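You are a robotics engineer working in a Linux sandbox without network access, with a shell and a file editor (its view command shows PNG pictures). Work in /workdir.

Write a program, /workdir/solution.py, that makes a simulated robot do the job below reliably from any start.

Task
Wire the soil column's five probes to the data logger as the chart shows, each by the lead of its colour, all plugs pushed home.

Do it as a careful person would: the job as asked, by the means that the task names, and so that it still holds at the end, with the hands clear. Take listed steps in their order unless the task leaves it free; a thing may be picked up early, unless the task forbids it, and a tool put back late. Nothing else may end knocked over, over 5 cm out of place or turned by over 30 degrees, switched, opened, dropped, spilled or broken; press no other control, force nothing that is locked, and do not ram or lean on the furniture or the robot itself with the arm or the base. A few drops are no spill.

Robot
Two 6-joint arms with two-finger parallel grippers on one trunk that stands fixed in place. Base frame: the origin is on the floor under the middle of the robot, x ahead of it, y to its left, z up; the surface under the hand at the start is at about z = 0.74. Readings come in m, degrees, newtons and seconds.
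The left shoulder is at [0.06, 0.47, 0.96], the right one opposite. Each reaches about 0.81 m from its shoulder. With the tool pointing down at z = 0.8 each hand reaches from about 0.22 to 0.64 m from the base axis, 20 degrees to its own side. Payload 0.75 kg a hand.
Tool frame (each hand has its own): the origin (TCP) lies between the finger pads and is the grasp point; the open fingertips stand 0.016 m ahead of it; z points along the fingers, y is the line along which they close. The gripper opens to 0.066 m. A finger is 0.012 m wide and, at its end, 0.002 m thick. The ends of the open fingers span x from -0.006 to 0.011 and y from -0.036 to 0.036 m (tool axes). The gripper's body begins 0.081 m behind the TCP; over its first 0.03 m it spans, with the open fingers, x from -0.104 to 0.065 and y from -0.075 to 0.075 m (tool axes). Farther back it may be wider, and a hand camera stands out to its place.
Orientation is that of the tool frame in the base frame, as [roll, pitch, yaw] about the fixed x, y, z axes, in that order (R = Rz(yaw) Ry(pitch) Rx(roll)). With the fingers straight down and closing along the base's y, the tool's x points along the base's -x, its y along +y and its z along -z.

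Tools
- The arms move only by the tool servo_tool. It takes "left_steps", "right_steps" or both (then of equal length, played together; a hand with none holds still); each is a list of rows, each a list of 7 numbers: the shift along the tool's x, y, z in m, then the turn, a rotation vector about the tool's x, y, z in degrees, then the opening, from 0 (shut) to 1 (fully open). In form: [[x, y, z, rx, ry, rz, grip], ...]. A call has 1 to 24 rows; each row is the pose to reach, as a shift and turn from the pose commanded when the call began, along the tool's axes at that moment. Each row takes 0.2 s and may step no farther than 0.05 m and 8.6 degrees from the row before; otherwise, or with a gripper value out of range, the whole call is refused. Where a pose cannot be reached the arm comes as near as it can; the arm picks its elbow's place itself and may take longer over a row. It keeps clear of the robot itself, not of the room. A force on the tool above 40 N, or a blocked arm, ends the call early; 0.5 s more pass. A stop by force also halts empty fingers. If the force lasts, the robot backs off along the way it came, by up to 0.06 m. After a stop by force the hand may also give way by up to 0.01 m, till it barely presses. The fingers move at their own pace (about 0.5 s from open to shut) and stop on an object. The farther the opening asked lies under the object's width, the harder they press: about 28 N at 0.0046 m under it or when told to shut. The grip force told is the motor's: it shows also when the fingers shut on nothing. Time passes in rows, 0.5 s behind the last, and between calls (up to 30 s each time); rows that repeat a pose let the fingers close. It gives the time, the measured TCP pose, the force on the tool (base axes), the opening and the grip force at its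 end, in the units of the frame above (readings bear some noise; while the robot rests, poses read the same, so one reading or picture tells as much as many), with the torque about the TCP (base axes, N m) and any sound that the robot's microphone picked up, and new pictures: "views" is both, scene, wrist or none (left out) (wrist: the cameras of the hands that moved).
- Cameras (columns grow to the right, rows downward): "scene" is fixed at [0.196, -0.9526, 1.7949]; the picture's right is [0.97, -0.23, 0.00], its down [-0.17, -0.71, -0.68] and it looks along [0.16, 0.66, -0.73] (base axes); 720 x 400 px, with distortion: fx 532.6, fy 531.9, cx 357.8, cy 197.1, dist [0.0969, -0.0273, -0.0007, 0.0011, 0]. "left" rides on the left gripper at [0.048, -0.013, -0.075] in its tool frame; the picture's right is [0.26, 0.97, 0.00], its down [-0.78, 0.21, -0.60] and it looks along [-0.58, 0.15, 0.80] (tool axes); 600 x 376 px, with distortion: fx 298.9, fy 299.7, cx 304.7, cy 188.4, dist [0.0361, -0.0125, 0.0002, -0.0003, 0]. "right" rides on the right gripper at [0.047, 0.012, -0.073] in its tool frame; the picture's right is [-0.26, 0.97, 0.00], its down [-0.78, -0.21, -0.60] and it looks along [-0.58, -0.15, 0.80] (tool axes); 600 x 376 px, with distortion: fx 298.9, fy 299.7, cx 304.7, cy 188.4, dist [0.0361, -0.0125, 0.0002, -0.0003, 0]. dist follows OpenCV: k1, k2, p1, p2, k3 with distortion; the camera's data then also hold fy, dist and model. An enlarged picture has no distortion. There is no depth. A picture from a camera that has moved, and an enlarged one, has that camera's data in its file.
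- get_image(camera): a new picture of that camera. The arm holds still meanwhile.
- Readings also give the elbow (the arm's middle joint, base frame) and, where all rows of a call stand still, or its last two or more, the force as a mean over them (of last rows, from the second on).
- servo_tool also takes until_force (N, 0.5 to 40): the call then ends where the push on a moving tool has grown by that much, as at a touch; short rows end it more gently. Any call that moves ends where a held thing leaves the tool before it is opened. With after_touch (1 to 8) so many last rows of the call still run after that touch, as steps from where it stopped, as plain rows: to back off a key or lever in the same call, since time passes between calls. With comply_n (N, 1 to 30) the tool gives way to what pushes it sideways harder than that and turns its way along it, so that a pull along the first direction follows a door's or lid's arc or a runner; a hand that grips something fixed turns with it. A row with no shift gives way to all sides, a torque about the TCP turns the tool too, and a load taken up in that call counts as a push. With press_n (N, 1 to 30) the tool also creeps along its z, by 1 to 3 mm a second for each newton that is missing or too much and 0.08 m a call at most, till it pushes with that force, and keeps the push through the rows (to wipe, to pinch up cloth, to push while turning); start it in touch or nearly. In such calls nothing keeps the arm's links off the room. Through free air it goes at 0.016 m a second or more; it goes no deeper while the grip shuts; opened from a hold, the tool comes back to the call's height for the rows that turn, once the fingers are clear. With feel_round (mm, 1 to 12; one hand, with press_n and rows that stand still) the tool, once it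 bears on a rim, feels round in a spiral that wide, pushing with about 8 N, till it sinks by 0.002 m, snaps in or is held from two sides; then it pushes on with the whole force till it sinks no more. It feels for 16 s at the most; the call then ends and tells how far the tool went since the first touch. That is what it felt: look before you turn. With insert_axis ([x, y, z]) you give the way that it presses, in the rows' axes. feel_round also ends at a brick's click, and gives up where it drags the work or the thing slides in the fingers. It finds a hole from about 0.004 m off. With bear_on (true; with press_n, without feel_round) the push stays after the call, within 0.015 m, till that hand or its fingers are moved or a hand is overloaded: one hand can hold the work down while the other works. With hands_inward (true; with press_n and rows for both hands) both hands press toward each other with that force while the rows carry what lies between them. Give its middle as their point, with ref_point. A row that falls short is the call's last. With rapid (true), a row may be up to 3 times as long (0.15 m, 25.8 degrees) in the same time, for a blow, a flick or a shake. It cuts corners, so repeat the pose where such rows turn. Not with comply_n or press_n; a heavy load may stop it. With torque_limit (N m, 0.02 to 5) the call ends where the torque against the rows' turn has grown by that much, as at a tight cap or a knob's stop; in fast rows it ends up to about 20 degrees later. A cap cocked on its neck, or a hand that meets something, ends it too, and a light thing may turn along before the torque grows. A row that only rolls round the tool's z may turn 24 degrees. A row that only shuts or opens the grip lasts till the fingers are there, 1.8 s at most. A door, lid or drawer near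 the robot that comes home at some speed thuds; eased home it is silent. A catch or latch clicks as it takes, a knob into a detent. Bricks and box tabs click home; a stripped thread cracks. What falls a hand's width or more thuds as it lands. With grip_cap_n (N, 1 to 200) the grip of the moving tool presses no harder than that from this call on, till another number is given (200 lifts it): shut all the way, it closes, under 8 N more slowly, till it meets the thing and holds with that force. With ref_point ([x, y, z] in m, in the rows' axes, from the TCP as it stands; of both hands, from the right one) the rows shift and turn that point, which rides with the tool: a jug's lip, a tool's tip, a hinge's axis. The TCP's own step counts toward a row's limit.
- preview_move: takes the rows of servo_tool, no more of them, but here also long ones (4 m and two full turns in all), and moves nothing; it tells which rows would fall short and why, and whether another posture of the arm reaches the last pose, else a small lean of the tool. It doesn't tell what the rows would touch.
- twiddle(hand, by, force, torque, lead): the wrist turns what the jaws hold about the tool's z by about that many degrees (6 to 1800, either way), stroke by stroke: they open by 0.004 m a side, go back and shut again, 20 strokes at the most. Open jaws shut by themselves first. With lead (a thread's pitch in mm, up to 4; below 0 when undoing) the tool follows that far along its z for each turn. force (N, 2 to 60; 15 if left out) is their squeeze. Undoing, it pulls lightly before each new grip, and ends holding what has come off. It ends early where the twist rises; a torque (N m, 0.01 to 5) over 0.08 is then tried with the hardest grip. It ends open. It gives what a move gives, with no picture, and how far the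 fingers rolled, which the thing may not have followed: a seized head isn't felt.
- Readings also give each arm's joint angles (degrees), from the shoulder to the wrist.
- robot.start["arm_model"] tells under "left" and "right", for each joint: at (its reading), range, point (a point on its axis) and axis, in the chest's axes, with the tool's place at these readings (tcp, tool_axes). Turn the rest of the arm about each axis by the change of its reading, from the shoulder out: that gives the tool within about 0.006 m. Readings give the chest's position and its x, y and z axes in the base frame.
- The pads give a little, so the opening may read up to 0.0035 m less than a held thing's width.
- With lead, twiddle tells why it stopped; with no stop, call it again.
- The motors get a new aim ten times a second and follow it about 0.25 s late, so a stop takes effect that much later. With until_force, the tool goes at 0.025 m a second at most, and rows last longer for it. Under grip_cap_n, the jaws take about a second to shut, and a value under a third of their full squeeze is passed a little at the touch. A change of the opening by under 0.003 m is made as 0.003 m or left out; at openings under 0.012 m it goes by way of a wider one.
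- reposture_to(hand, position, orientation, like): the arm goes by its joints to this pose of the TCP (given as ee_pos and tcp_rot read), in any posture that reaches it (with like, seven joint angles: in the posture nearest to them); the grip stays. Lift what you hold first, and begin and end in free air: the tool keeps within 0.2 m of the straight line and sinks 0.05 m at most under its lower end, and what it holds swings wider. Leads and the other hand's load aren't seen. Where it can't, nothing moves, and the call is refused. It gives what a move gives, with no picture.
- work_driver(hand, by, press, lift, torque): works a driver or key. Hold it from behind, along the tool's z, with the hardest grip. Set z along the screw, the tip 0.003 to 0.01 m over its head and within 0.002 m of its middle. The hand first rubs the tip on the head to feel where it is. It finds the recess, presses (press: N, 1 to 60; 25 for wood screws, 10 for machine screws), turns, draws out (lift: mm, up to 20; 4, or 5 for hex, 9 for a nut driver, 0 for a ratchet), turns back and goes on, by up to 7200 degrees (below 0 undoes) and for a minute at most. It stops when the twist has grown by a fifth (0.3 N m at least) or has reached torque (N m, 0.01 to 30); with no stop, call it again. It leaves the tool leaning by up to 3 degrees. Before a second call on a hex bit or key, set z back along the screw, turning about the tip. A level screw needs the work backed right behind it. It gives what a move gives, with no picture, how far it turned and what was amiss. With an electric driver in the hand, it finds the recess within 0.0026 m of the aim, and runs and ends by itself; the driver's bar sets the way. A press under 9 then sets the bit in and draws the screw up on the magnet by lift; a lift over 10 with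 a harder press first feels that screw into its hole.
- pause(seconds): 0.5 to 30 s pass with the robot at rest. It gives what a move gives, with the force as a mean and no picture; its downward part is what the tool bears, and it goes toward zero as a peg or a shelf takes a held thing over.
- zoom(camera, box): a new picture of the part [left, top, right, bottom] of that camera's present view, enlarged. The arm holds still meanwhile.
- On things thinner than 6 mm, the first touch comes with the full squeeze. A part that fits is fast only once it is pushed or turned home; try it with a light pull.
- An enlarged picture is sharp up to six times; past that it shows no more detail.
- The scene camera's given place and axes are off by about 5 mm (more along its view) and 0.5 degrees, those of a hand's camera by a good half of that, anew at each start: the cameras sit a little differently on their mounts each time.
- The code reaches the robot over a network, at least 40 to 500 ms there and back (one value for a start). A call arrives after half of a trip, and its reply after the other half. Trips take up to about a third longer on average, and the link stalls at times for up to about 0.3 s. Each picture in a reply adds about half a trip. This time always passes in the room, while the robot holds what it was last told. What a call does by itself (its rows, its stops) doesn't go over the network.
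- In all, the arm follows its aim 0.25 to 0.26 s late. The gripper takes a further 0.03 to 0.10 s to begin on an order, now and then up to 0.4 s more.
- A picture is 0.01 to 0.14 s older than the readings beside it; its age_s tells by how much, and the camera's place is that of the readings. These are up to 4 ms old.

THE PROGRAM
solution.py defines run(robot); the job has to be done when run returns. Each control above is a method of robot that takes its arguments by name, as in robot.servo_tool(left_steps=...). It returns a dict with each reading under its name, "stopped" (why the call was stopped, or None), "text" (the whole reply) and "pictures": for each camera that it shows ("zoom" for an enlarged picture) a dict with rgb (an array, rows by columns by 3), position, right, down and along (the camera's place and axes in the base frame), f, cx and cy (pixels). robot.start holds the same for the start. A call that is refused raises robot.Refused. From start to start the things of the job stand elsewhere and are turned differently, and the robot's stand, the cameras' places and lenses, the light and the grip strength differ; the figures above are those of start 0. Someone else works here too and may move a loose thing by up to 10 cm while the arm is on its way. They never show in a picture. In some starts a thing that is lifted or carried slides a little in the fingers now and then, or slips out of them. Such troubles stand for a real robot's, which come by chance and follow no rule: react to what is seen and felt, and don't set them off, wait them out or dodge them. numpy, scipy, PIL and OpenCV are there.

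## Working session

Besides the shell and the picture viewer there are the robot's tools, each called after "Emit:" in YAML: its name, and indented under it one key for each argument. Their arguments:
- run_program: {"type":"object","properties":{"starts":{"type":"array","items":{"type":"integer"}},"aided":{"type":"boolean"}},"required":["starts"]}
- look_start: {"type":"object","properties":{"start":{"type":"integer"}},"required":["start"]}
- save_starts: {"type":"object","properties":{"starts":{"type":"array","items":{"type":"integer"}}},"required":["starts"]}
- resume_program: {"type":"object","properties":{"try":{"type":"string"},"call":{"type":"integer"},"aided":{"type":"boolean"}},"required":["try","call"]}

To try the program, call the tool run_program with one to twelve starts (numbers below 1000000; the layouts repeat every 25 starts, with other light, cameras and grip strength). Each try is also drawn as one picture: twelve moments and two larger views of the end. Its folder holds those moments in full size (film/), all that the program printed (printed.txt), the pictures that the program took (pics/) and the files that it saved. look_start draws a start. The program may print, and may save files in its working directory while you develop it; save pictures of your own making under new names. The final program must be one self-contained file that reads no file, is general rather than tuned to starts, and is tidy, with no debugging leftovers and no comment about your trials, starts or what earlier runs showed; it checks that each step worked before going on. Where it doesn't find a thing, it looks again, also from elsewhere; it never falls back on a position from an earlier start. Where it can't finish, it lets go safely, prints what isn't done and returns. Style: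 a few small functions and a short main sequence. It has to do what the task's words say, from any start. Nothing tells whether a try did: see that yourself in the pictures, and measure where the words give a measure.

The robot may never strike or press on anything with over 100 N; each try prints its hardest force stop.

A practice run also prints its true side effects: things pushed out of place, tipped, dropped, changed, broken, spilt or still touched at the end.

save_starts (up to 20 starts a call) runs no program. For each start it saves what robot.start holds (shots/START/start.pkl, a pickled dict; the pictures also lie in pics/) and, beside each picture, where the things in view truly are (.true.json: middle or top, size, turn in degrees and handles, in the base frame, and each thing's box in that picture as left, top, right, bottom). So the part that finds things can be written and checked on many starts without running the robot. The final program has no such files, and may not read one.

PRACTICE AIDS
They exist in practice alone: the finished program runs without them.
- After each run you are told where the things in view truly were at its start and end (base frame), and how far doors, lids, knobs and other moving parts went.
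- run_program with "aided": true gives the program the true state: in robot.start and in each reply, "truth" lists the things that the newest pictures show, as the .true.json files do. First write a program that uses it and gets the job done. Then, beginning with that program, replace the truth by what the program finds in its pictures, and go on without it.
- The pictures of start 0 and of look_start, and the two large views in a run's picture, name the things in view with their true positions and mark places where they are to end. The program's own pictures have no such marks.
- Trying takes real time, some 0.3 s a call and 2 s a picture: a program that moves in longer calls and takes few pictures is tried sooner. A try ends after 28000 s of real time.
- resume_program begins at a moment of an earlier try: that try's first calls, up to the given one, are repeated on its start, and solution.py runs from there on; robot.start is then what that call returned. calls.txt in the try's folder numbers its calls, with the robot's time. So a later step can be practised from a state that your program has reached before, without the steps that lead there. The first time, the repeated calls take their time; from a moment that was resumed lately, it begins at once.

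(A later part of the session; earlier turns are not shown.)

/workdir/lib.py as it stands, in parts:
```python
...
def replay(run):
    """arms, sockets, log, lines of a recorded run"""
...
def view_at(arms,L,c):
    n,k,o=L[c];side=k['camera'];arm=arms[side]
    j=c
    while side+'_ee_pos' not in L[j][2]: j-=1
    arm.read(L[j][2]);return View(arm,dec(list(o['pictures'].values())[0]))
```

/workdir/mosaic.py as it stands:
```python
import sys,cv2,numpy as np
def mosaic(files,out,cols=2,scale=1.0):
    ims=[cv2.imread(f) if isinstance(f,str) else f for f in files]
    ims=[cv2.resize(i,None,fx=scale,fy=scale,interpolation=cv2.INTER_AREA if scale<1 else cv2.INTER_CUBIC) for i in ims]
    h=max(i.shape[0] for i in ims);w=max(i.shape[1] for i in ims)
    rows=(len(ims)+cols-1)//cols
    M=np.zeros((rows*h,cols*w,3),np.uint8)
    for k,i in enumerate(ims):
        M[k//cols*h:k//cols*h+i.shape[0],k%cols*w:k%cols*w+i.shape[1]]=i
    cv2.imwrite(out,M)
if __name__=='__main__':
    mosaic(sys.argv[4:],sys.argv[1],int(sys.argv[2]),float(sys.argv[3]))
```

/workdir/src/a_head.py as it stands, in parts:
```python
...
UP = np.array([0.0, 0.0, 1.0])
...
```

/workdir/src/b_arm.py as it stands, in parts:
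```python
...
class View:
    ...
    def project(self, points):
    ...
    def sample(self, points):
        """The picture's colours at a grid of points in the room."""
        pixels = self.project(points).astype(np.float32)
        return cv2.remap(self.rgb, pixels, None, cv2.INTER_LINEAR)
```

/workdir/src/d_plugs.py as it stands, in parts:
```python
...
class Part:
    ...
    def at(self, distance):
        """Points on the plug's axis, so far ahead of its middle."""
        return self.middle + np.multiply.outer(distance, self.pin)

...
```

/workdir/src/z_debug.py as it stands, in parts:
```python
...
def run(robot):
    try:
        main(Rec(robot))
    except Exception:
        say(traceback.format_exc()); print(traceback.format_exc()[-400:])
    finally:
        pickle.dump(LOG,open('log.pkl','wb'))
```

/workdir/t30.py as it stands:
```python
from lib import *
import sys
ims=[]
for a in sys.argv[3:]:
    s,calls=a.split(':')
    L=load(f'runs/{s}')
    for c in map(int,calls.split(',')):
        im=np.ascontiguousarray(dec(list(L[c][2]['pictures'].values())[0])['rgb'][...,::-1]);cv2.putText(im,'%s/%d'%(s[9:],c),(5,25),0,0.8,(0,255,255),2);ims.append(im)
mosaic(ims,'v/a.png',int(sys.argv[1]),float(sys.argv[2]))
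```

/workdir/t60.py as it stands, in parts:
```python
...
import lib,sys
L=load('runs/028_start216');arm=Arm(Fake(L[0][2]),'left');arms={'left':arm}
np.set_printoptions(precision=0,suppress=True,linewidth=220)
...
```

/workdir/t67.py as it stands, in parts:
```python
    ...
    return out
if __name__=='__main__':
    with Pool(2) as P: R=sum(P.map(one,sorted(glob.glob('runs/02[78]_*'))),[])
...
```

```bash
cd /workdir && python t30.py 3 1.0 029_start232:651,988,1309,930,980,1002 029_start236:1170,1197,1451; sed -n '/^== right blue 881/,/ seat 918/p' runs/029_start232/out.txt | cut -c1-200; sed -n '/^== right blue 822/,/^== right red 857/p' runs/029_start232/out.txt | cut -c1-200
```

```text
== right blue 881 [ 0.382  -0.2543  0.7466] -93 1.0 {'red': 0.0, 'blue': 0.16}
   881 r to [ 0.4276 -0.2035  0.8702] err [ 0.5 -0.5  3.6] [0.7 0.6 2.2] F [-7.3 -6.3  1. ] w 0.0659 t 1001.9  []
   882 r to [ 0.4276 -0.2035  0.8702] err [2.3 2.4 1.4] [ 0.5 -0.6 -0.1] F [-5.4 -3.8 -0.2] w 0.0659 t 1002.7  []
  close 887 [([0.381, -0.255, 0.745], -94, -0.01, 0.88)]
  drag 890 (0, 0, 10, 0.016, 0.0022) plug [ 0.3806 -0.2552  0.7452] cord [ 0.3882 -0.1676  0.7422] spot [ 0.3347 -0.2024  0.7452] 0.14
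   891 r to [ 0.389  -0.1642  0.8686] err [ 1.8  1.1 -2.9] [-0.3 -0.5 -0.2] F [ 7.2  7.4 -1.1] w 0.0159 t 1009.9  []
   892 r to [ 0.389  -0.1642  0.7936] err [0.3 2.8 2.9] [ 0.5 -0.5  0.1] F [2.3 2.4 2.4] w 0.0159 t 1011.5  []
  cordhover 894 [ 2.6 -0.6  0. ] 0.0
   896 r to [ 0.3916 -0.1647  0.7836] err [ 1.2  0.5 -0.3] [ 0.3 -0.2  0.3] F [-6.2 -5.5  1.7] w 0.0159 t 1013.5  []
   897 r to [ 0.3916 -0.1647  0.7686] err [ 2.1  0.9 -0.5] [ 0.3 -0.4  0.4] F [2.1 1.4 2.4] w 0.0159 t 1014.3  []
   898 r to [ 0.3916 -0.1647  0.7616] err [ 0.4  0.8 -1.8] [ 0.  -0.1 -0. ] F [2.1 1.  2. ] w 0.0159 t 1015.1  []
   899 r to [ 0.3916 -0.1647  0.7556] err [-0.2  0.5  0.8] [ 0.1 -0.2  0.1] F [ 2.9  2.6 11.7] w 0.0159 t 1015.8  []
  cordgrip 0.0022 [-5.9 -1.8 12.2]
   901 r to [ 0.389  -0.1642  0.7786] err [-2.3 -3.3 -6.3] [-0.7  0.8 -0.1] F [ 6.5  6.4 -3.4] w 0.0022 t 1017.6  []
   902 r to [ 0.2777 -0.1326  0.7786] err [ 8.2 -4.1  3.4] [ 0.  -0.9 -0.6] F [12.7  5.  -2.6] w 0.0019 t 1019.4  []
   903 r to [ 0.2777 -0.1326  0.7646] err [5.1 1.6 6.7] [ 0.9 -1.2 -0. ] F [ 6.7 -5.3  3.9] w 0.0019 t 1020.2  []
   906 r to [ 0.2926 -0.1285  0.8148] err [-1.6 -2.7 -4.8]  F [ 5.8 -4.2 -5.2] w 0.0229 t 1024.7  []
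   907 r to [ 0.291  -0.1312  0.88  ] err [15.1 -6.7 -4.3]  F [ 20.8  -4.4 -11.8] w 0.0625 t 1026.3  []
   908 r to [ 0.33 -0.27  0.98] err [-10.4 121.  -82.4] [-25.8 -21.2 -84. ] F [ 9.6  7.7 -3.8] w 0.0644 t 1028.2  []
BROKE OFF 908 the right arm was stopped
   910 r to [ 0.27 -0.47  1.03] err [4.3 0.6 4.7] [-0.   1.2  1.6] F [5.7 1.1 2.5] w 0.0281 t 1033.8  []
   911 l to [0.4167 0.0902 0.8993] err [-1.5  1.8 -0.1] [ 0.7 -0.6 -0.3] F [-5.3  5.9  0.9] w 0.0285 t 1038.2  []
   912 l to [0.4989 0.1068 0.8602] err [-1.3 -1.5  0.9] [ 0.2  0.1 -0.2] F [-8.   5.5  0.5] w 0.0285 t 1039.8  []
   seat 918 [ 0.  -0.2 -0.2 -0.2 -0.2] 1.0
== right blue 822 [ 0.3863 -0.2536  0.7461] -93 1.0 {'red': 0.0, 'blue': 0.16}
   822 r to [ 0.3939 -0.1858  0.8697] err [1.7 1.  2.8] [ 0.  -0.6  0.5] F [-6.5 -6.3  0.7] w 0.0655 t 925.9  []
  close 829 [([0.386, -0.254, 0.746], -93, -0.01, 0.86)]
  drag 832 (0, 0, 10, 0.016, 0.0022) plug [ 0.3859 -0.2541  0.7464] cord [ 0.3885 -0.2064  0.7422] spot [ 0.3937 -0.1243  0.7464] 0.13
   833 r to [ 0.3889 -0.2029  0.8686] err [ 1.1  2.8 -1. ] [ 0.1 -0.2  0.1] F [ 6.7  6.  -1.8] w 0.0155 t 934.7  []
   834 r to [ 0.3889 -0.2029  0.7936] err [ 1.  -1.6  3.5] [ 0.3 -0.4 -0.1] F [1.4 2.4 2.5] w 0.0155 t 936.3  []
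  cordhover 841 [-0.7  0.1  0. ] 0.0
   843 r to [ 0.3882 -0.2028  0.7836] err [-0.3 -3.1 -2.7] [-0.4  0.3 -0.4] F [-4.8 -5.8  1.4] w 0.0155 t 943.7  []
   844 r to [ 0.3882 -0.2028  0.7686] err [ 0.9 -0.  -2.4] [-0.2 -0.2  0. ] F [-4.1 -4.   2.2] w 0.0155 t 944.5  []
   845 r to [ 0.3882 -0.2028  0.7616] err [ 0.6  0.6 -0.3] [ 0.1 -0.1 -0.1] F [1.2 0.4 7. ] w 0.0159 t 945.3  []
   846 r to [ 0.3882 -0.2028  0.7556] err [1.5 1.  3.7] [ 0.3 -0.4  0.2] F [ 0.2  0.8 14.9] w 0.0152 t 946.1  []
  cordgrip 0.0067 [-3.9 -3.3 13.6]
   850 r to [ 0.3921 -0.1957  0.8038] err [ -4.   -2.5 -11.3]  F [-1.1 -1.  -3. ] w 0.0244 t 951.1  []
   851 r to [ 0.3881 -0.1982  0.88  ] err [1.1 0.3 1.3]  F [-2.2 -1.4 -4.5] w 0.0659 t 952.7  []
   852 r to [ 0.33 -0.27  0.98] err [-1.4  0.4  3. ] [ 0.4 -0.1  0.1] F [6.5 4.6 0.8] w 0.0659 t 957.3  []
== right red 857 [ 0.3762 -0.2899  0.7458] -84 1.0 {'red': 0.0, 'blue': 0.13}
```

View /workdir/v/a.png

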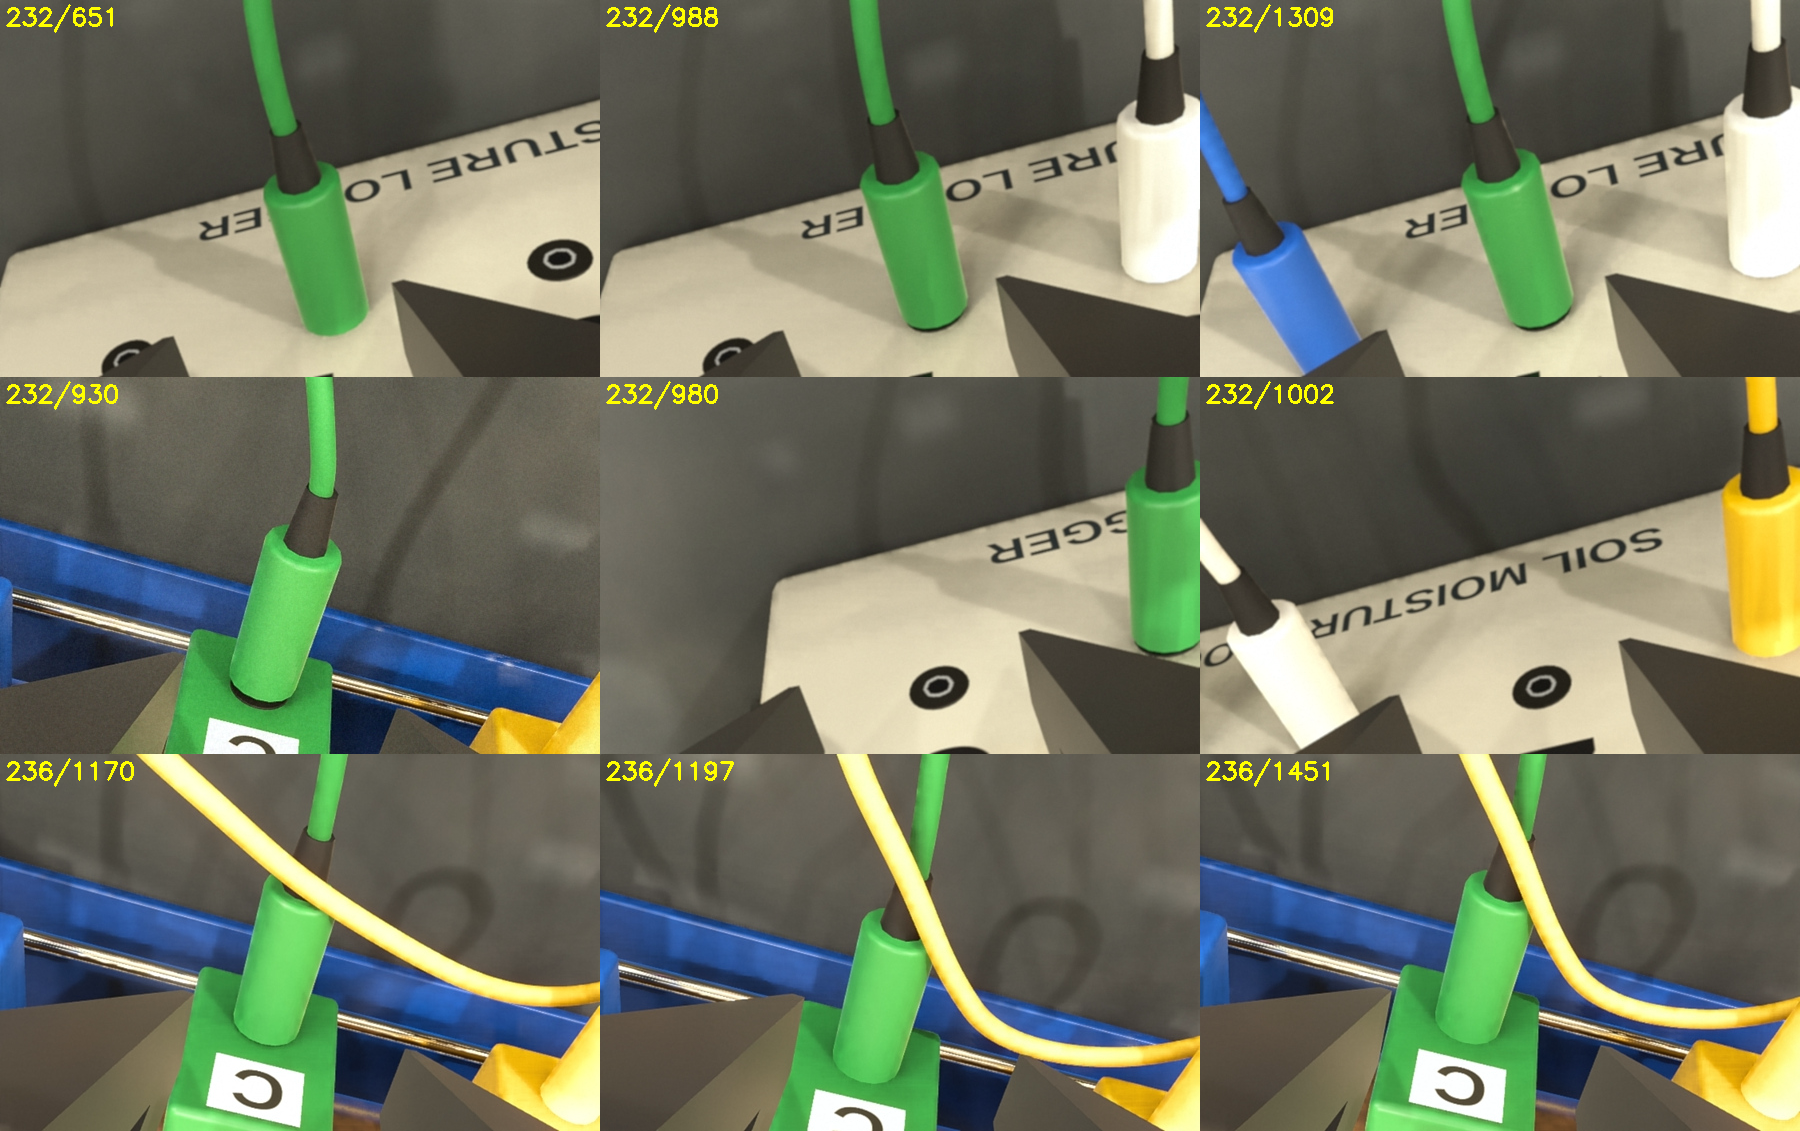

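```bash
cd /workdir && cat > t69.py <<'EOF'
from lib import *
from multiprocessing import Pool
def one(run):
    arms,socks,L,lines=replay(run);out=[]
    for l in lines:
        m=re.match(r'   seat (\d+) \[([^\]]*)\]',l)
        if m:
            c=int(m[1]);v=view_at(arms,L,c);g=np.array(m[2].split(),float)
            col,s=min(socks[v.arm.side].items(),key=lambda k:np.linalg.norm(v.project(k[1].at(-0.025))-[300,188]))
            line=v.sample(s.middle+np.outer(np.linspace(-0.007,0.009,33),UP)[None]).max(2)[0].astype(float)
            out.append((run[5:8]+run[14:],c,v.arm.side,col,g.min() if len(g) else None,[np.sum(line<k*line.max())*0.5 for k in (0.3,0.4)]))
    return out
if __name__=='__main__':
    with Pool(2) as P: R=sum(P.map(one,[r for r in sorted(glob.glob('runs/02[789]_*')) if r!='runs/028_start216']),[])
    g=np.array([r[4] for r in R if r[4] is not None]);print(np.unique(g,return_counts=True))
    print('none',[(r[0],r[1],r[3],r[5]) for r in R if r[4] is None])
    print('off',[(r[0],r[1],r[4],r[5]) for r in R if r[4] is not None and r[4]>0.6])
    H=np.array([r[5] for r in R if r[4] is not None and r[4]<0.6]);print(len(H),(H>0).sum(0),(H>1).sum(0),H.max(0))
EOF
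python t69.py | sed 's/np.float64//g'; grep -B8 'BROKE\|TROUBLE' runs/029_start234/out.txt | cut -c1-190; grep -E '^==|held|TROUBLE' runs/029_start216/out.txt | grep -B2 TROUBLE | cut -c1-120
```

```text
(array([-1.5, -1.2, -1. , -0.7, -0.5, -0.2,  0. ,  0.3,  0.5,  0.8,  1. ,  1.5,  2.3,  2.5,  2.8,  3. ,  3.3,  3.5,  3.8,  4. ,  4.3,  4.5,  5. ,  6. ,  7.3]), array([  5,  28,  78, 188, 192, 146,  93,  35,   4,   5,   2,   2,   2,   6,   5,   2,   2,   1,   3,   1,   1,   6,   1,   2,   1]))
none [('027103', 1174, 'yellow', [(8.5), (9.5)]), ('027103', 1432, 'red', [(8.5), (10.0)]), ('027103', 1736, 'red', [(8.5), (9.5)]), ('027107', 1181, 'blue', [(8.0), (9.0)]), ('027107', 1246, 'blue', [(8.0), (9.0)]), ('027107', 1310, 'blue', [(8.5), (8.5)]), ('027109', 1071, 'blue', [(8.5), (10.0)]), ('028205', 1523, 'green', [(0.0), (0.0)]), ('028205', 1623, 'blue', [(9.5), (10.0)]), ('028205', 1795, 'green', [(0.0), (0.0)]), ('028205', 1895, 'blue', [(9.5), (10.0)]), ('028205', 2072, 'green', [(0.0), (0.0)]), ('028205', 2183, 'blue', [(10.0), (11.0)]), ('029232', 980, 'blue', [(8.5), (10.0)]), ('029232', 1002, 'red', [(8.5), (10.0)]), ('029236', 1197, 'green', [(0.0), (0.0)]), ('029236', 1325, 'green', [(0.0), (0.0)]), ('029236', 1451, 'green', [(0.0), (0.0)])]
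off [('027103', 1376, (5.0), [(2.5), (3.5)]), ('027111', 475, (6.0), [(3.5), (5.5)]), ('027111', 501, (1.0), [(0.5), (1.0)]), ('027119', 1124, (1.0), [(0.0), (0.0)]), ('027119', 1392, (0.8), [(0.0), (0.0)]), ('028202', 292, (4.3), [(3.0), (3.5)]), ('028202', 467, (4.5), [(3.5), (3.5)]), ('028205', 291, (4.5), [(3.0), (3.5)]), ('028205', 663, (3.0), [(0.0), (1.0)]), ('028205', 692, (3.3), [(0.0), (1.0)]), ('028205', 723, (3.5), [(0.0), (0.5)]), ('028205', 750, (3.3), [(0.0), (0.5)]), ('028205', 1531, (3.8), [(2.0), (2.5)]), ('028205', 1559, (2.5), [(1.5), (2.0)]), ('028205', 1585, (3.0), [(1.5), (2.0)]), ('028205', 1612, (2.5), [(1.5), (2.0)]), ('028205', 1803, (2.5), [(1.5), (2.0)]), ('028205', 1831, (2.8), [(1.0), (2.0)]), ('028205', 1859, (2.5), [(1.5), (1.5)]), ('028205', 1884, (2.8), [(1.5), (2.0)]), ('028205', 2082, (2.8), [(1.5), (2.0)]), ('028205', 2112, (2.8), [(1.5), (2.5)]), ('028205', 2143, (2.8), [(2.0), (2.0)]), ('028205', 2172, (2.3), [(1.5), (2.0)]), ('028206', 638, (4.5), [(3.0), (4.0)]), ('028210', 1328, (4.0), [(3.0), (3.5)]), ('028214', 992, (4.5), [(3.5), (3.5)]), ('029216', 1360, (3.8), [(3.0), (3.0)]), ('029218', 470, (4.5), [(3.0), (3.5)]), ('029222', 511, (3.8), [(3.0), (3.5)]), ('029223', 286, (6.0), [(1.5), (3.0)]), ('029229', 1205, (2.3), [(1.5), (2.0)]), ('029229', 1383, (7.3), [(3.5), (6.5)]), ('029229', 1431, (0.8), [(0.0), (0.0)]), ('029232', 930, (2.5), [(2.0), (2.0)]), ('029232', 988, (1.5), [(0.5), (1.0)]), ('029232', 1309, (1.5), [(1.0), (1.0)]), ('029234', 1052, (0.8), [(0.0), (1.0)]), ('029236', 296, (2.5), [(2.5), (2.5)]), ('029236', 1170, (4.5), [(0.0), (0.0)]), ('029237', 1032, (0.8), [(0.0), (0.0)]), ('029237', 1041, (0.8), [(0.0), (0.0)])]
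769 [0 0] [0 0] [0. 0.]
  cordhover 728 [1.3 0.  0. ] 0.03
   730 r to [ 0.5052 -0.1707  0.7815] err [2.9 0.6 1. ] [ 0.4 -0.3  0.1] F [-6.1 -4.7  3.6] w 0.0163 t 961.3  []
   731 r to [ 0.5098 -0.1706  0.7673] err [2.2 1.1 2. ] [ 0.2 -0.6  0.3] F [-6.5 -4.1  4.6] w 0.0163 t 962.3  []
   732 r to [ 0.512  -0.1706  0.7606] err [5.1 2.6 2.7] [ 0.6 -0.8  0.3] F [-2.3 -1.1  6. ] w 0.0157 t 963.9  []
   733 r to [ 0.5138 -0.1705  0.7549] err [3.2 1.7 6.1] [ 0.3 -0.6  0.1] F [-6.1 -3.7 11.7] w 0.016 t 965.0  []
  cordgrip 0.0022 [-2.  -2.2 14.4]
   735 r to [ 0.5054 -0.1707  0.7768] err [ 0.2 -6.6 -7.9] [-0.4  0.7 -0.4] F [ 7.6  4.9 -0.3] w 0.0022 t 967.2  []
   736 r to [ 0.4221 -0.0467  0.7768] err [ 84.7 -91.9   3.3] [-2.3 -1.8 -9. ] F [8.5 3.3 0.6] w 0.0022 t 969.4  []
TROUBLE 737 the right arm was stopped
== left red 122 [0.4949 0.2485 0.7465] 88 1.0 {'red': 0.0, 'yellow': 0.0, 'green': 0.0, 'blue': 0.0, 'white': 0.0}
   held 149 [-1.5  0.  12. ] tilt 15.1 yaw -0.0 0.0 KEPT 0.00
TROUBLE 149 the red plug does not show between the fingers
--
   held 375 [-1.5  0.3 10.7] tilt 10.9 yaw -0.3 0.7 KEPT 0.61
   held 392 [-1.5  0.3 10.7] tilt 10.9 yaw -0.3 0.7 KEPT 0.53
TROUBLE 394 the white plug would not go in
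--
== left yellow 477 [0.5303 0.4122 0.7456] 89 0.94 {'red': 0.0, 'yellow': 0.0, 'white': 0.08}
   held 504 [11.4  0.4 11.1] tilt 9.8 yaw -1.3 0.44 
TROUBLE 504 the yellow plug sits badly in the fingers
--
== left yellow 591 [0.4796 0.4312 0.7459] 62 0.91 {'yellow': 0.0, 'white': 0.0}
   held 616 [11.4 -0.   7.3] tilt 10.5 yaw -1.2 0.44 
TROUBLE 616 another cord hangs on the yellow plug
--
== left yellow 707 [0.4548 0.4372 0.7457] 85 0.91 {'yellow': 0.0}
   held 730 [11.5  0.1  7.1] tilt 12.6 yaw -1.5 0.45 
TROUBLE 730 the yellow plug sits badly in the fingers
--
== right yellow 895 [ 0.4826 -0.2205  0.7452] -108 1.0 {'red': 0.0, 'yellow': 0.01, 'green': 0.0, 'white': 0.0, 'blue': 
   held 922 [-2.2  0.  12. ] tilt 15.3 yaw -0.0 0.0 KEPT 0.00
TROUBLE 922 the yellow plug does not show between the fingers
```

```bash
cd /workdir; wc -l src/*.py; cat src/a_head.py src/b_arm.py src/c_sockets.py
```

```text
   97 src/a_head.py
  227 src/b_arm.py
  173 src/c_sockets.py
  221 src/d_plugs.py
   78 src/e_chart.py
  266 src/f_pick.py
  186 src/g_insert.py
  116 src/h_main.py
   30 src/z_debug.py
 1394 total
"""Wire the soil column's probes to the data logger, as the wall chart shows.

The left hand serves the probes and the right hand the logger.  Each hand first
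calibrates itself on its row of sockets; then it takes one plug at a time from
the bench, measures it in the fingers and pushes it home.
"""
from collections import namedtuple
from copy import copy
from itertools import chain, combinations, product

import cv2
import numpy as np
from scipy.ndimage import map_coordinates
from scipy.optimize import least_squares, linear_sum_assignment
from scipy.spatial.transform import Rotation

COLOURS = ("red", "yellow", "green", "blue", "white")
UP = np.array([0.0, 0.0, 1.0])
BENCH_Z = 0.74

# Sizes of the parts, in m.
PLUG_RADIUS = 0.007
PLUG_HALF = 0.0155               # half the length of the coloured barrel
PLUG_TIP = 0.029                 # from the barrel's middle to the pin's tip
BOOT_LENGTH, BOOT_RADIUS = 0.012, 0.0044     # the black sleeve between barrel and cord
CORD_RADIUS = 0.0022
SLACK_LENGTH = 0.66              # a lead spans this much without pulling at its plugs
SOCKET_RADIUS = 0.006            # of the black disc
SOCKET_Z = BENCH_Z + 0.054
SOCKET_PITCH = {"left": 0.070, "right": 0.045}
FIXTURE = {"left": (0.25, 0.095), "right": (0.13, 0.103)}      # half width and height
ROW_Y = {"left": 0.22, "right": -0.15}      # where each hand begins to look for its sockets

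# The robot.
JOINTS = [0, 1, 3, 4, 5, 6]
PLAY = np.radians([0.15, 0.85, 0.45, 0.2, 0.33, 0.2])   # lag of each joint by friction
SOFTNESS = np.radians([0.3, 0.2, 0.17, 0.6, 0.33, 3.0])     # how far each joint gives per N m
JOINT_STEP = np.array([0.1, 0.08, 0.08, 0.14, 0.14, 0.14])   # rad in one row, at most
FULL_OPENING = 0.066
FINGERTIP = 0.016
FINGER_CORNERS = np.array([[0.007, -0.0335, FINGERTIP], [0.007, 0.0335, FINGERTIP]])
HOLD = np.array([-0.0015, 0.0, 0.012])   # where the barrel's middle lies between the fingers
BODY = [(np.array([-1.0, -1.0, 0.0]), np.array([0.175, 1.0, 0.848])),       # the robot's base plate and shoulders
        (np.array([-1.0, 0.4, 0.0]), np.array([0.18, 0.6, 0.93])),
        (np.array([-1.0, -0.6, 0.0]), np.array([0.18, -0.4, 0.93]))]
HELD_WIDTH = 0.0127
HOME_DEPTH = 0.015               # of the pin's tip in the socket
HOME_GAP = 0.002                 # a plug that seems to stand off by more is not home
ENTERED = 0.008                  # a pin this deep stays in its socket
DROOP = 0.0012                   # a pin lies this far under its socket's middle
SAFE_Z = 0.88                    # above it the fingers clear everything on the bench
REACH_Y = {"left": 0.05, "right": -0.15}     # how far to its own side a hand's plugs lie at least
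AT_FOOT = 0.05                   # a plug this near under the sockets is first drawn onto the open bench
NEAR_EDGE = 0.26                 # a plug this far before the sockets is near the bench's edge
CROWDED = 0.05                   # share of the place for the fingers that other leads may take
ATTEMPTS = 8                     # for one plug
ROUNDS = 3


class Trouble(Exception):
    """A step did not work."""


# ---------------------------------------------------------------- geometry

def rot(vector):
    return cv2.Rodrigues(np.asarray(vector, float))[0]


def rotvec(matrix):
    return Rotation.from_matrix(matrix).as_rotvec()


def unit(vector):
    return vector / np.linalg.norm(vector, axis=-1, keepdims=True)


def level(heading):
    """The level direction with this heading (degrees from the base's x)."""
    return np.array([np.cos(np.radians(heading)), np.sin(np.radians(heading)), 0.0])


def heading_of(vector):
    return np.degrees(np.arctan2(vector[1], vector[0]))


def tool_axes(heading, tilt, roll=0.0):
    """Fingers down, tilted towards the heading and then rolled about it (degrees)."""
    heading, tilt, roll = np.radians([heading, tilt, roll])
    return rot([0, 0, heading]) @ rot([roll, 0, 0]) @ rot([0, -tilt, 0]) @ np.diag([-1.0, 1.0, -1.0])


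def clearance(points, boxes):
    """How far each point stays outside all the boxes (pairs of low and high corner)."""
    return np.min([np.maximum(low - points, points - high).max(-1) for low, high in boxes], axis=0)


# ---------------------------------------------------------------- arm and camera

class Arm:
    """One arm.  Poses are those of the real fingers: the readings plus the calibration."""

    def __init__(self, robot, side):
        self.robot, self.side = robot, side
        self.sign = 1 if side == "left" else -1
        model, chest = robot.start["arm_model"][side], np.array(robot.start["chest position"])
        self.axes = unit(np.array(model["axis"])[JOINTS])
        self.points = np.array(model["point"])[JOINTS] + chest
        self.zero = np.radians(model["at"])[JOINTS]
        self.limits = np.radians(model["range"])[JOINTS]
        self.tcp = np.array(model["tcp"]) + chest
        self.tcp_axes = Rotation.from_matrix(np.array(model["tool_axes"]).T).as_matrix()
        self.errors = np.zeros(12)   # joint offsets, camera's shift (tool axes) and turn (own axes)
        self.play = np.zeros(6)      # how far the command leads each joint
        self.opening = FULL_OPENING
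        self.still = True
        self.snapped = False         # whether a snap has been heard since this was last reset
        self.view = None             # the last whole picture
        self.read(robot.start)

    def forward(self, joints):
        """Place, axes and Jacobian of the TCP."""
        turn, shift, axes, points = np.eye(3), np.zeros(3), [], []
        for axis, point, angle in zip(self.axes, self.points, joints - self.zero):
            axes.append(turn @ axis)
            points.append(turn @ point + shift)
            step = rot(axis * angle)
            shift, turn = turn @ (point - step @ point) + shift, turn @ step
        place, axes = turn @ self.tcp + shift, np.array(axes)
        return place, turn @ self.tcp_axes, np.vstack([np.cross(axes, place - points).T, axes.T])

    def inverse(self, place, axes, joints):
        """The joint angles near the given ones that reach a pose, or None."""
        for _ in range(40):
            now, now_axes, jacobian = self.forward(joints)
            miss = np.r_[place - now, rotvec(axes @ now_axes.T)]
            if np.abs(miss).max() < 2e-5:
                return joints
            step = np.linalg.solve(jacobian.T @ jacobian + 1e-6 * np.eye(6), jacobian.T @ miss)
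            joints = joints + step * min(1.0, 0.4 / np.abs(step).max())
        return None

    def posture(self, place, axes):
        """Readings at which the fingers have this pose, elbow up and wrist bent down, or None."""
        joints = self.inverse(place, axes, self.zero)
        if joints is None:
            return None
        if joints[4] < 0:
            joints = joints * [1, 1, 1, 1, -1, 1] + [0, 0, 0, np.pi, 0, np.pi]
        joints = (joints - self.errors[:6] + np.pi) % (2 * np.pi) - np.pi
        return joints if self.room(joints) > 0 else None

    def room(self, joints):
        """Degrees to spare before a joint's limit, the stretched elbow or the straight wrist."""
        spare = np.degrees(np.minimum(joints - self.limits[:, 0], self.limits[:, 1] - joints))
        return min(spare.min() - 3, np.degrees(joints[2]) - 12, np.degrees(joints[4]) - 6)

    def reaches(self, poses, room=3):
        """Whether the arm can go through these poses, without coming near a limit or swinging round."""
        postures = []
        for place, axes in poses:
            postures.append(self.posture(place, axes))
            if postures[-1] is None or self.room(postures[-1]) < room:
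                return False
        return np.ptp(postures, axis=0).max() < 1.2

    def may_go(self, poses):
        """Whether the robot would let the hand go through these poses."""
        rows = self.rows([self.posture(place, axes) for place, axes in poses])
        return "fall short" not in self.robot.preview_move(**{self.side + "_steps": rows})["text"]

    def read(self, reply):
        angles = np.radians(reply[self.side + "_joint angles"])[JOINTS]
        axes = Rotation.from_euler("xyz", reply[self.side + "_tcp_rot"], degrees=True).as_matrix()
        joints = self.inverse(np.array(reply[self.side + "_ee_pos"]), axes, angles)
        self.joints = angles if joints is None or np.abs(joints - angles).max() > 0.02 else joints
        self.force = np.array(reply[self.side + "_ft_force"])  # DEBUG
        self.width = reply[self.side + "_width"]
        self.snapped = self.snapped or "snap" in reply["text"]

    def pose(self):
        return self.forward(self.joints + self.errors[:6])[:2]

    def rows(self, commands):
        """Rows for servo_tool that lead through these commanded joint angles."""
        origin, frame, _ = self.forward(self.joints + self.play)
        rows = []
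        for command in commands:
            place, axes, _ = self.forward(command)
            row = np.r_[(place - origin) @ frame, np.degrees(rotvec(frame.T @ axes)), self.opening / FULL_OPENING]
            rows.append(row)
        if np.linalg.norm(rows[0][:3]) > 0.04 or np.linalg.norm(rows[0][3:6]) > 7:
            rows.insert(0, np.r_[rows[0][:6] / 2, rows[0][6]])
        return np.array(rows).tolist()

    def send(self, commands):
        try:
            reply = self.robot.servo_tool(**{self.side + "_steps": self.rows(commands)})
        except self.robot.Refused as refusal:
            raise Trouble(f"a move was refused: {refusal}")
        self.read(reply)
        self.play = np.zeros(6) if reply["stopped"] else commands[-1] - self.joints
        self.still = False
        return reply

    def move(self, place, axes=None, step=0.035):
        """Go smoothly to a pose by the joints, leading each by its play."""
        goal = self.posture(np.asarray(place, float), self.pose()[1] if axes is None else axes)
        if goal is None:
            raise Trouble("the place is out of reach")
        start, way = self.joints, goal - self.joints
        play = np.where(np.abs(way) > 3e-4, PLAY * np.sign(way), self.play)
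        speeds = np.abs([self.forward(start + way * part)[2] @ way for part in (0, 0.5, 1)])
        count = int(max(np.linalg.norm(speeds[:, :3], axis=1).max() / step,
                        np.linalg.norm(speeds[:, 3:], axis=1).max() / 0.11, (np.abs(way) / JOINT_STEP).max())) + 1
        steps = np.convolve(np.ones(count), np.ones(3 if count > 1 and step > 0.02 else 1))
        commands = start + play + np.outer(np.cumsum(steps) / steps.sum(), way)
        for first in range(0, len(commands), 23):
            reply = self.send(commands[first:first + 23])
            self.play = np.clip(self.play, -PLAY, PLAY)
            trace(self, place, axes, reply)
            if reply["stopped"]:
                raise Trouble(f"the {self.side} arm was stopped")

    def press(self, place, axes, force):
        """Lean into a pose close by with this force, leading the soft joints so that the hand doesn't sag."""
        goal = self.posture(place, axes)
        if goal is None:
            raise Trouble("the place is out of reach")
        jacobian = self.forward(goal)[2]
        onward = np.linalg.solve(jacobian, np.r_[force, 0, 0, 0])
        return self.send([goal + PLAY * np.sign(onward) + SOFTNESS * (force @ jacobian[:3])])

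    def relax(self):
        """Stop leaning on whatever the hand touches."""
        self.send([self.joints + np.clip(self.play, -PLAY, PLAY)])

    def rest(self):
        """Wait until the arm has stopped swinging."""
        for _ in range(6):
            if self.still:
                break
            before = self.joints
            self.read(self.robot.pause(seconds=0.5))
            self.play = self.play + before - self.joints
            self.still = np.abs(self.joints - before).max() < 0.001

    def grip(self, opening):
        self.opening = opening
        if self.send([self.joints + self.play])["stopped"]:      # a stop halts the fingers, too
            self.send([self.joints])

    def look(self):
        self.rest()
        self.view = View(self, self.robot.get_image(camera=self.side)["pictures"][self.side])
        return self.view

    def zoom(self, points, margin=25):
        """An enlarged picture of these points."""
        self.rest()
        wide = copy(self.view)
        wide.joints = self.joints
        wide.update(self.errors)
        pixels, size = wide.project(points), np.array(wide.rgb.shape[1::-1])
        half = size / 2 * min(((np.ptp(pixels, axis=0) + 2 * margin) / size).max(), 1)
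        middle = np.clip((pixels.min(0) + pixels.max(0)) / 2, half, size - half)
        box = [int(edge) for edge in np.r_[middle - half, middle + half]]
        return View(self, self.robot.zoom(camera=self.side, box=box)["pictures"]["zoom"])

    def look_from(self, place, axes):
        self.move(place, axes)
        return self.look()


class View:
    """A picture from a hand's camera, with the camera's calibrated pose."""

    def __init__(self, arm, picture):
        self.arm, self.joints, self.rgb = arm, arm.joints, np.ascontiguousarray(picture["rgb"])
        self.focal = np.array([picture["f"], picture.get("fy", picture["f"])])
        self.middle = np.array([picture["cx"], picture["cy"]])
        self.dist = np.array(picture.get("dist", np.zeros(5)), float)
        place, axes, _ = arm.forward(self.joints)
        camera = Rotation.from_matrix(np.array([picture["right"], picture["down"], picture["along"]]).T)
        self.mount = (np.array(picture["position"]) - place) @ axes, axes.T @ camera.as_matrix()
        self.update(arm.errors)

    def update(self, errors):
        self.hand = self.arm.forward(self.joints + errors[:6])[:2]
        self.place = self.hand[0] + self.hand[1] @ (self.mount[0] + errors[6:9])
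        self.axes = self.hand[1] @ self.mount[1] @ rot(errors[9:])

    def project(self, points):
        x, y, depth = np.moveaxis((points - self.place) @ self.axes, -1, 0)
        depth = np.maximum(depth, 1e-3)
        x, y = x / depth, y / depth
        square = np.minimum(x * x + y * y, 2.0)
        k1, k2, p1, p2 = self.dist[:4]
        scale = 1 + k1 * square + k2 * square ** 2
        bent = [x * scale + 2 * p1 * x * y + p2 * (square + 2 * x * x),
                y * scale + 2 * p2 * x * y + p1 * (square + 2 * y * y)]
        return np.stack(bent, -1) * self.focal + self.middle

    def rays(self, pixels):
        """Directions through these pixels, scaled to unit depth."""
        flat = (np.reshape(pixels, (-1, 1, 2)) - self.middle) / self.focal
        flat = cv2.undistortPoints(flat, np.eye(3), self.dist).reshape(-1, 2)
        return np.c_[flat, np.ones(len(flat))] @ self.axes.T

    def on_level(self, pixels, height):
        """Where the rays through these pixels meet a level plane."""
        rays = self.rays(pixels)
        return self.place + rays * (height - self.place[2]) / np.minimum(rays[:, 2:], -0.05)

    def shows(self, pixels, margin=0):
        size = np.array(self.rgb.shape[1::-1])
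        return np.all((pixels >= margin) & (pixels <= size - 1 - margin), axis=-1)

    def sample(self, points):
        """The picture's colours at a grid of points in the room."""
        pixels = self.project(points).astype(np.float32)
        return cv2.remap(self.rgb, pixels, None, cv2.INTER_LINEAR)


# ---------------------------------------------------------------- sockets and calibration

def sample_at(image, pixels):
    return map_coordinates(image, [pixels[..., 1], pixels[..., 0]], order=1, mode="nearest")


def ellipse_spokes(ellipse, count=32):
    (_, _), (width, height), angle = ellipse
    turn = np.linspace(0, 2 * np.pi, count, endpoint=False)
    spokes = (width * np.cos(turn) + 1j * height * np.sin(turn)) / 2 * np.exp(1j * np.radians(angle))
    return np.c_[spokes.real, spokes.imag]


def refine_disc(value, ellipse):
    """Fit the rim of a dark blob; returns the ellipse if it is a black disc round a metal ring."""
    radii = np.linspace(0, 1.5, 31)
    for _ in range(2):
        spokes = ellipse_spokes(ellipse)
        profile = sample_at(value, ellipse[0] + spokes[:, None] * radii[:, None])
        rise = np.clip(np.diff(profile[:, 14:]), 0, None) ** 2 + 1e-6
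        rim = ellipse[0] + spokes * (rise @ (radii[14:-1] + 0.025) / rise.sum(1))[:, None]
        ellipse = cv2.fitEllipse(rim.astype(np.float32))
    mean = np.median(profile, 0)
    dark, around = mean[13:17].min(), mean[26]
    clear = np.percentile(profile[:, 26], 15) > 1.5 * dark + 8
    even = np.abs(profile - mean)[:, :17].mean() < 0.13 * (around - dark)
    hollow = mean[0] < dark + 0.5 * (around - dark) and mean[5:11].max() > dark + 2
    return ellipse if clear and even and hollow else None


def find_discs(view):
    """The pixels at which a picture shows sockets."""
    value = cv2.GaussianBlur(view.rgb.max(2).astype(np.float32), (0, 0), 0.5)
    discs = []
    for limit in (35, 45, 60, 80, 105, 135, 170):
        contours, _ = cv2.findContours((value < limit).astype(np.uint8), cv2.RETR_LIST, cv2.CHAIN_APPROX_NONE)
        for contour in contours:
            if not 16 <= len(contour) <= 900:
                continue
            middle, size, angle = cv2.fitEllipse(contour)
            if not (min(size) > 5 and max(size) < 2.6 * min(size)):
                continue
            if abs(cv2.contourArea(contour) / (np.pi / 4 * size[0] * size[1]) - 1) > 0.08:
                continue
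            if all(np.hypot(*(disc - middle)) > max(size) / 2 for disc in discs):
                ellipse = refine_disc(value, (middle, (size[0] + 1, size[1] + 1), angle))
                if ellipse:
                    discs.append(np.array(ellipse[0]))
    return np.reshape(discs, (-1, 2))


def socket_row(row, pitch):
    """The five sockets, from left to right, of a row given as middle and heading."""
    return row[:3] + np.outer(np.arange(5) - 2, level(row[3] - 90)) * pitch


def match_discs(view, discs, sockets):
    """Pairs of socket number and pixel; the discs may all lie a little off to the same side."""
    expected = view.project(sockets)
    spacing = np.median(np.linalg.norm(np.diff(expected, axis=0), axis=1))
    offsets = (discs[:, None] - expected).reshape(-1, 2) / spacing
    agree = np.linalg.norm(offsets[:, None] - offsets, axis=2) < 0.2
    scores = agree.sum(1) - 3 * np.linalg.norm(offsets, axis=1)
    if not len(discs) or scores.max() < 0.3:
        return []
    return [(pair % 5, discs[pair // 5]) for pair in np.flatnonzero(agree[scores.argmax()])]


def whole_row(view, discs):
    """The five discs, from left to right, of a row that shows whole in this picture, or None."""
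    length = 4 * SOCKET_PITCH[view.arm.side]
    for five in combinations(sorted(discs, key=lambda disc: -view.on_level(disc, SOCKET_Z)[0, 1]), 5):
        rays = view.rays(five)
        ends = rays[::4] * np.linalg.lstsq(rays[::4].T, rays[2], rcond=None)[0][:, None]
        row = view.place + np.linspace(*ends, 5) * length / np.linalg.norm(ends[0] - ends[1])
        in_line = np.linalg.norm(view.project(row) - five, axis=1).max() < 2.5
        if in_line and abs(row[2, 2] - SOCKET_Z) < 0.045 and row[0, 1] - row[4, 1] > 0.9 * length:
            return five
    return None


def camera_shift(views):
    """How far the camera sits from its given place, told by the corners of the open fingers."""
    brightest = np.max([view.rgb.max(2) for view in views], axis=0)
    brightest = cv2.resize(brightest, None, fx=4, fy=4, interpolation=cv2.INTER_CUBIC)
    view, corners = copy(views[-1]), []
    view.update(np.zeros(12))
    for corner in FINGER_CORNERS:
        column, row = (4 * view.project(view.hand[0] + view.hand[1] @ corner)).astype(int)
        left, top = column - 160, row - 160
        patch = brightest[top:row + 200, left:column + 160]
        dark = (patch < np.mean(np.percentile(patch, [5, 80]))).astype(np.uint8)
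        _, labels, stats, _ = cv2.connectedComponentsWithStats(cv2.morphologyEx(dark, cv2.MORPH_OPEN, np.ones((3, 3))))
        rows, columns = np.nonzero(labels == 1 + stats[1:, cv2.CC_STAT_AREA].argmax())
        near = corner[1] * view.mount[0][1] > 0
        reach = -rows - np.sign(corner[1]) * columns * (1.0 if near else 0.45)
        tip = reach > reach.max() - 2
        corners.append((np.array([left + columns[tip].mean(), top + rows[tip].mean()]) + 0.5) / 4 - 0.5)
    rays = view.rays(corners) @ view.hand[1]
    depths = np.linalg.lstsq(np.c_[-rays[0], rays[1]], FINGER_CORNERS[1] - FINGER_CORNERS[0], rcond=None)[0]
    return (FINGER_CORNERS - rays * depths[:, None]).mean(0) - view.mount[0]


def adjust(arm, sightings, row, shift, loss="soft_l1"):
    """Fit the arm's errors and the row to the sightings; returns the row and the misses in pixels."""
    expected = np.r_[np.zeros(6), shift, np.zeros(3), row[:2], SOCKET_Z, 0]
    spread = np.r_[np.radians([0.3, 1, 1, 2, 2, 2]), [0.0005] * 3, np.radians([0.3] * 3), 0.1, 0.1, 0.002, 2]

    def misses(guess):
        sockets, result = socket_row(guess[12:], SOCKET_PITCH[arm.side]), []
        for view, pairs in sightings:
            view.update(guess[:12])
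            result += [view.project(sockets[number]) - pixel for number, pixel in pairs]
        return np.ravel(result)

    fit = least_squares(lambda guess: np.r_[misses(guess) / 0.4, (guess - expected) / spread],
                        np.r_[arm.errors, row], x_scale=spread, loss=loss, max_nfev=25)
    arm.errors = fit.x[:12]
    return fit.x[12:], np.linalg.norm(misses(fit.x).reshape(-1, 2), axis=1)


def aim(view, point, pixel_row, distance, axes):
    """The TCP's place from which the camera, with these tool axes, shows a point in this pixel row."""
    pixel = view.middle[0] - 0.15 * (pixel_row - 70) * view.arm.sign, pixel_row
    offset = view.place + unit(view.rays(pixel)[0]) * distance - view.hand[0]
    return point - axes @ (offset @ view.hand[1])


def find_row(arm):
    """Look about until one picture shows all five of this hand's sockets; returns it and their discs."""
    axes = tool_axes(-15 * arm.sign, 33, -9 * arm.sign)
    for x, y in ((0.43, 0.0), (0.48, 0.0), (0.43, 0.1), (0.43, -0.1), (0.48, 0.1), (0.48, -0.1), (0.38, 0.0)):
        place = np.array([x, ROW_Y[arm.side] + y, 0.945])
        for _ in range(3):
            if arm.posture(place, axes) is None:
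                break
            view = arm.look_from(place, axes)
            discs = find_discs(view)
            five = whole_row(view, discs)
            if five is not None:
                return view, five
            if len(discs) < 2:
                break
            place = aim(view, np.median(view.on_level(discs, SOCKET_Z), axis=0), 65, 0.28, axes)
    raise Trouble(f"the {arm.side} hand's sockets were not found")


def survey_sockets(arm):
    """Find this hand's row of sockets and calibrate the arm on it.  Returns the sockets and the sightings."""
    pitch = SOCKET_PITCH[arm.side]
    view, five = find_row(arm)
    sightings = [(view, list(enumerate(five)))]
    row, _ = adjust(arm, sightings, np.r_[view.on_level(five[2], SOCKET_Z)[0], 0], np.zeros(3))
    for heading, tilt, roll, distance, socket, pixel_row in SURVEY:
        axes = tool_axes(heading * arm.sign, tilt, roll * arm.sign)
        place = aim(view, row[:3] + [0, socket * pitch * arm.sign, 0], pixel_row, distance, axes)
        if arm.posture(place, axes) is not None:
            view = arm.look_from(place, axes)
            sightings.append((view, match_discs(view, find_discs(view), socket_row(row, pitch))))
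            row, _ = adjust(arm, sightings, row, np.zeros(3))
    row, misses = adjust(arm, sightings, row, camera_shift([view for view, _ in sightings]), loss="cauchy")
    say(arm.side, 'cal', np.degrees(arm.errors[:6]).round(2), (arm.errors[6:9]*1000).round(1), np.degrees(arm.errors[9:]).round(2), row, len(misses), np.percentile(misses,[50,90]).round(2), [len(p) for v,p in sightings])
    if len(misses) < 15 or np.median(misses) > 1.5:
        raise Trouble(f"the {arm.side} arm could not be calibrated")
    return [Socket(place, rot([0, 0, np.radians(row[3])])) for place in socket_row(row, pitch)], sightings


# Heading, tilt and roll of the hand, the camera's distance, and which socket it shows in which pixel row.
SURVEY = ((-25, 28, -25, 0.23, 0, 75), (0, 25, -30, 0.22, 0, 75), (25, 25, -10, 0.22, 0, 75),
          (25, 0, 0, 0.22, 0, 240), (0, 15, -10, 0.2, 1, 220), (0, 15, -10, 0.2, -1, 220),
          (0, -10, 0, 0.24, 0, 280), (-30, 0, 0, 0.22, 0, 240), (-30, 25, 15, 0.22, 0, 70))
```

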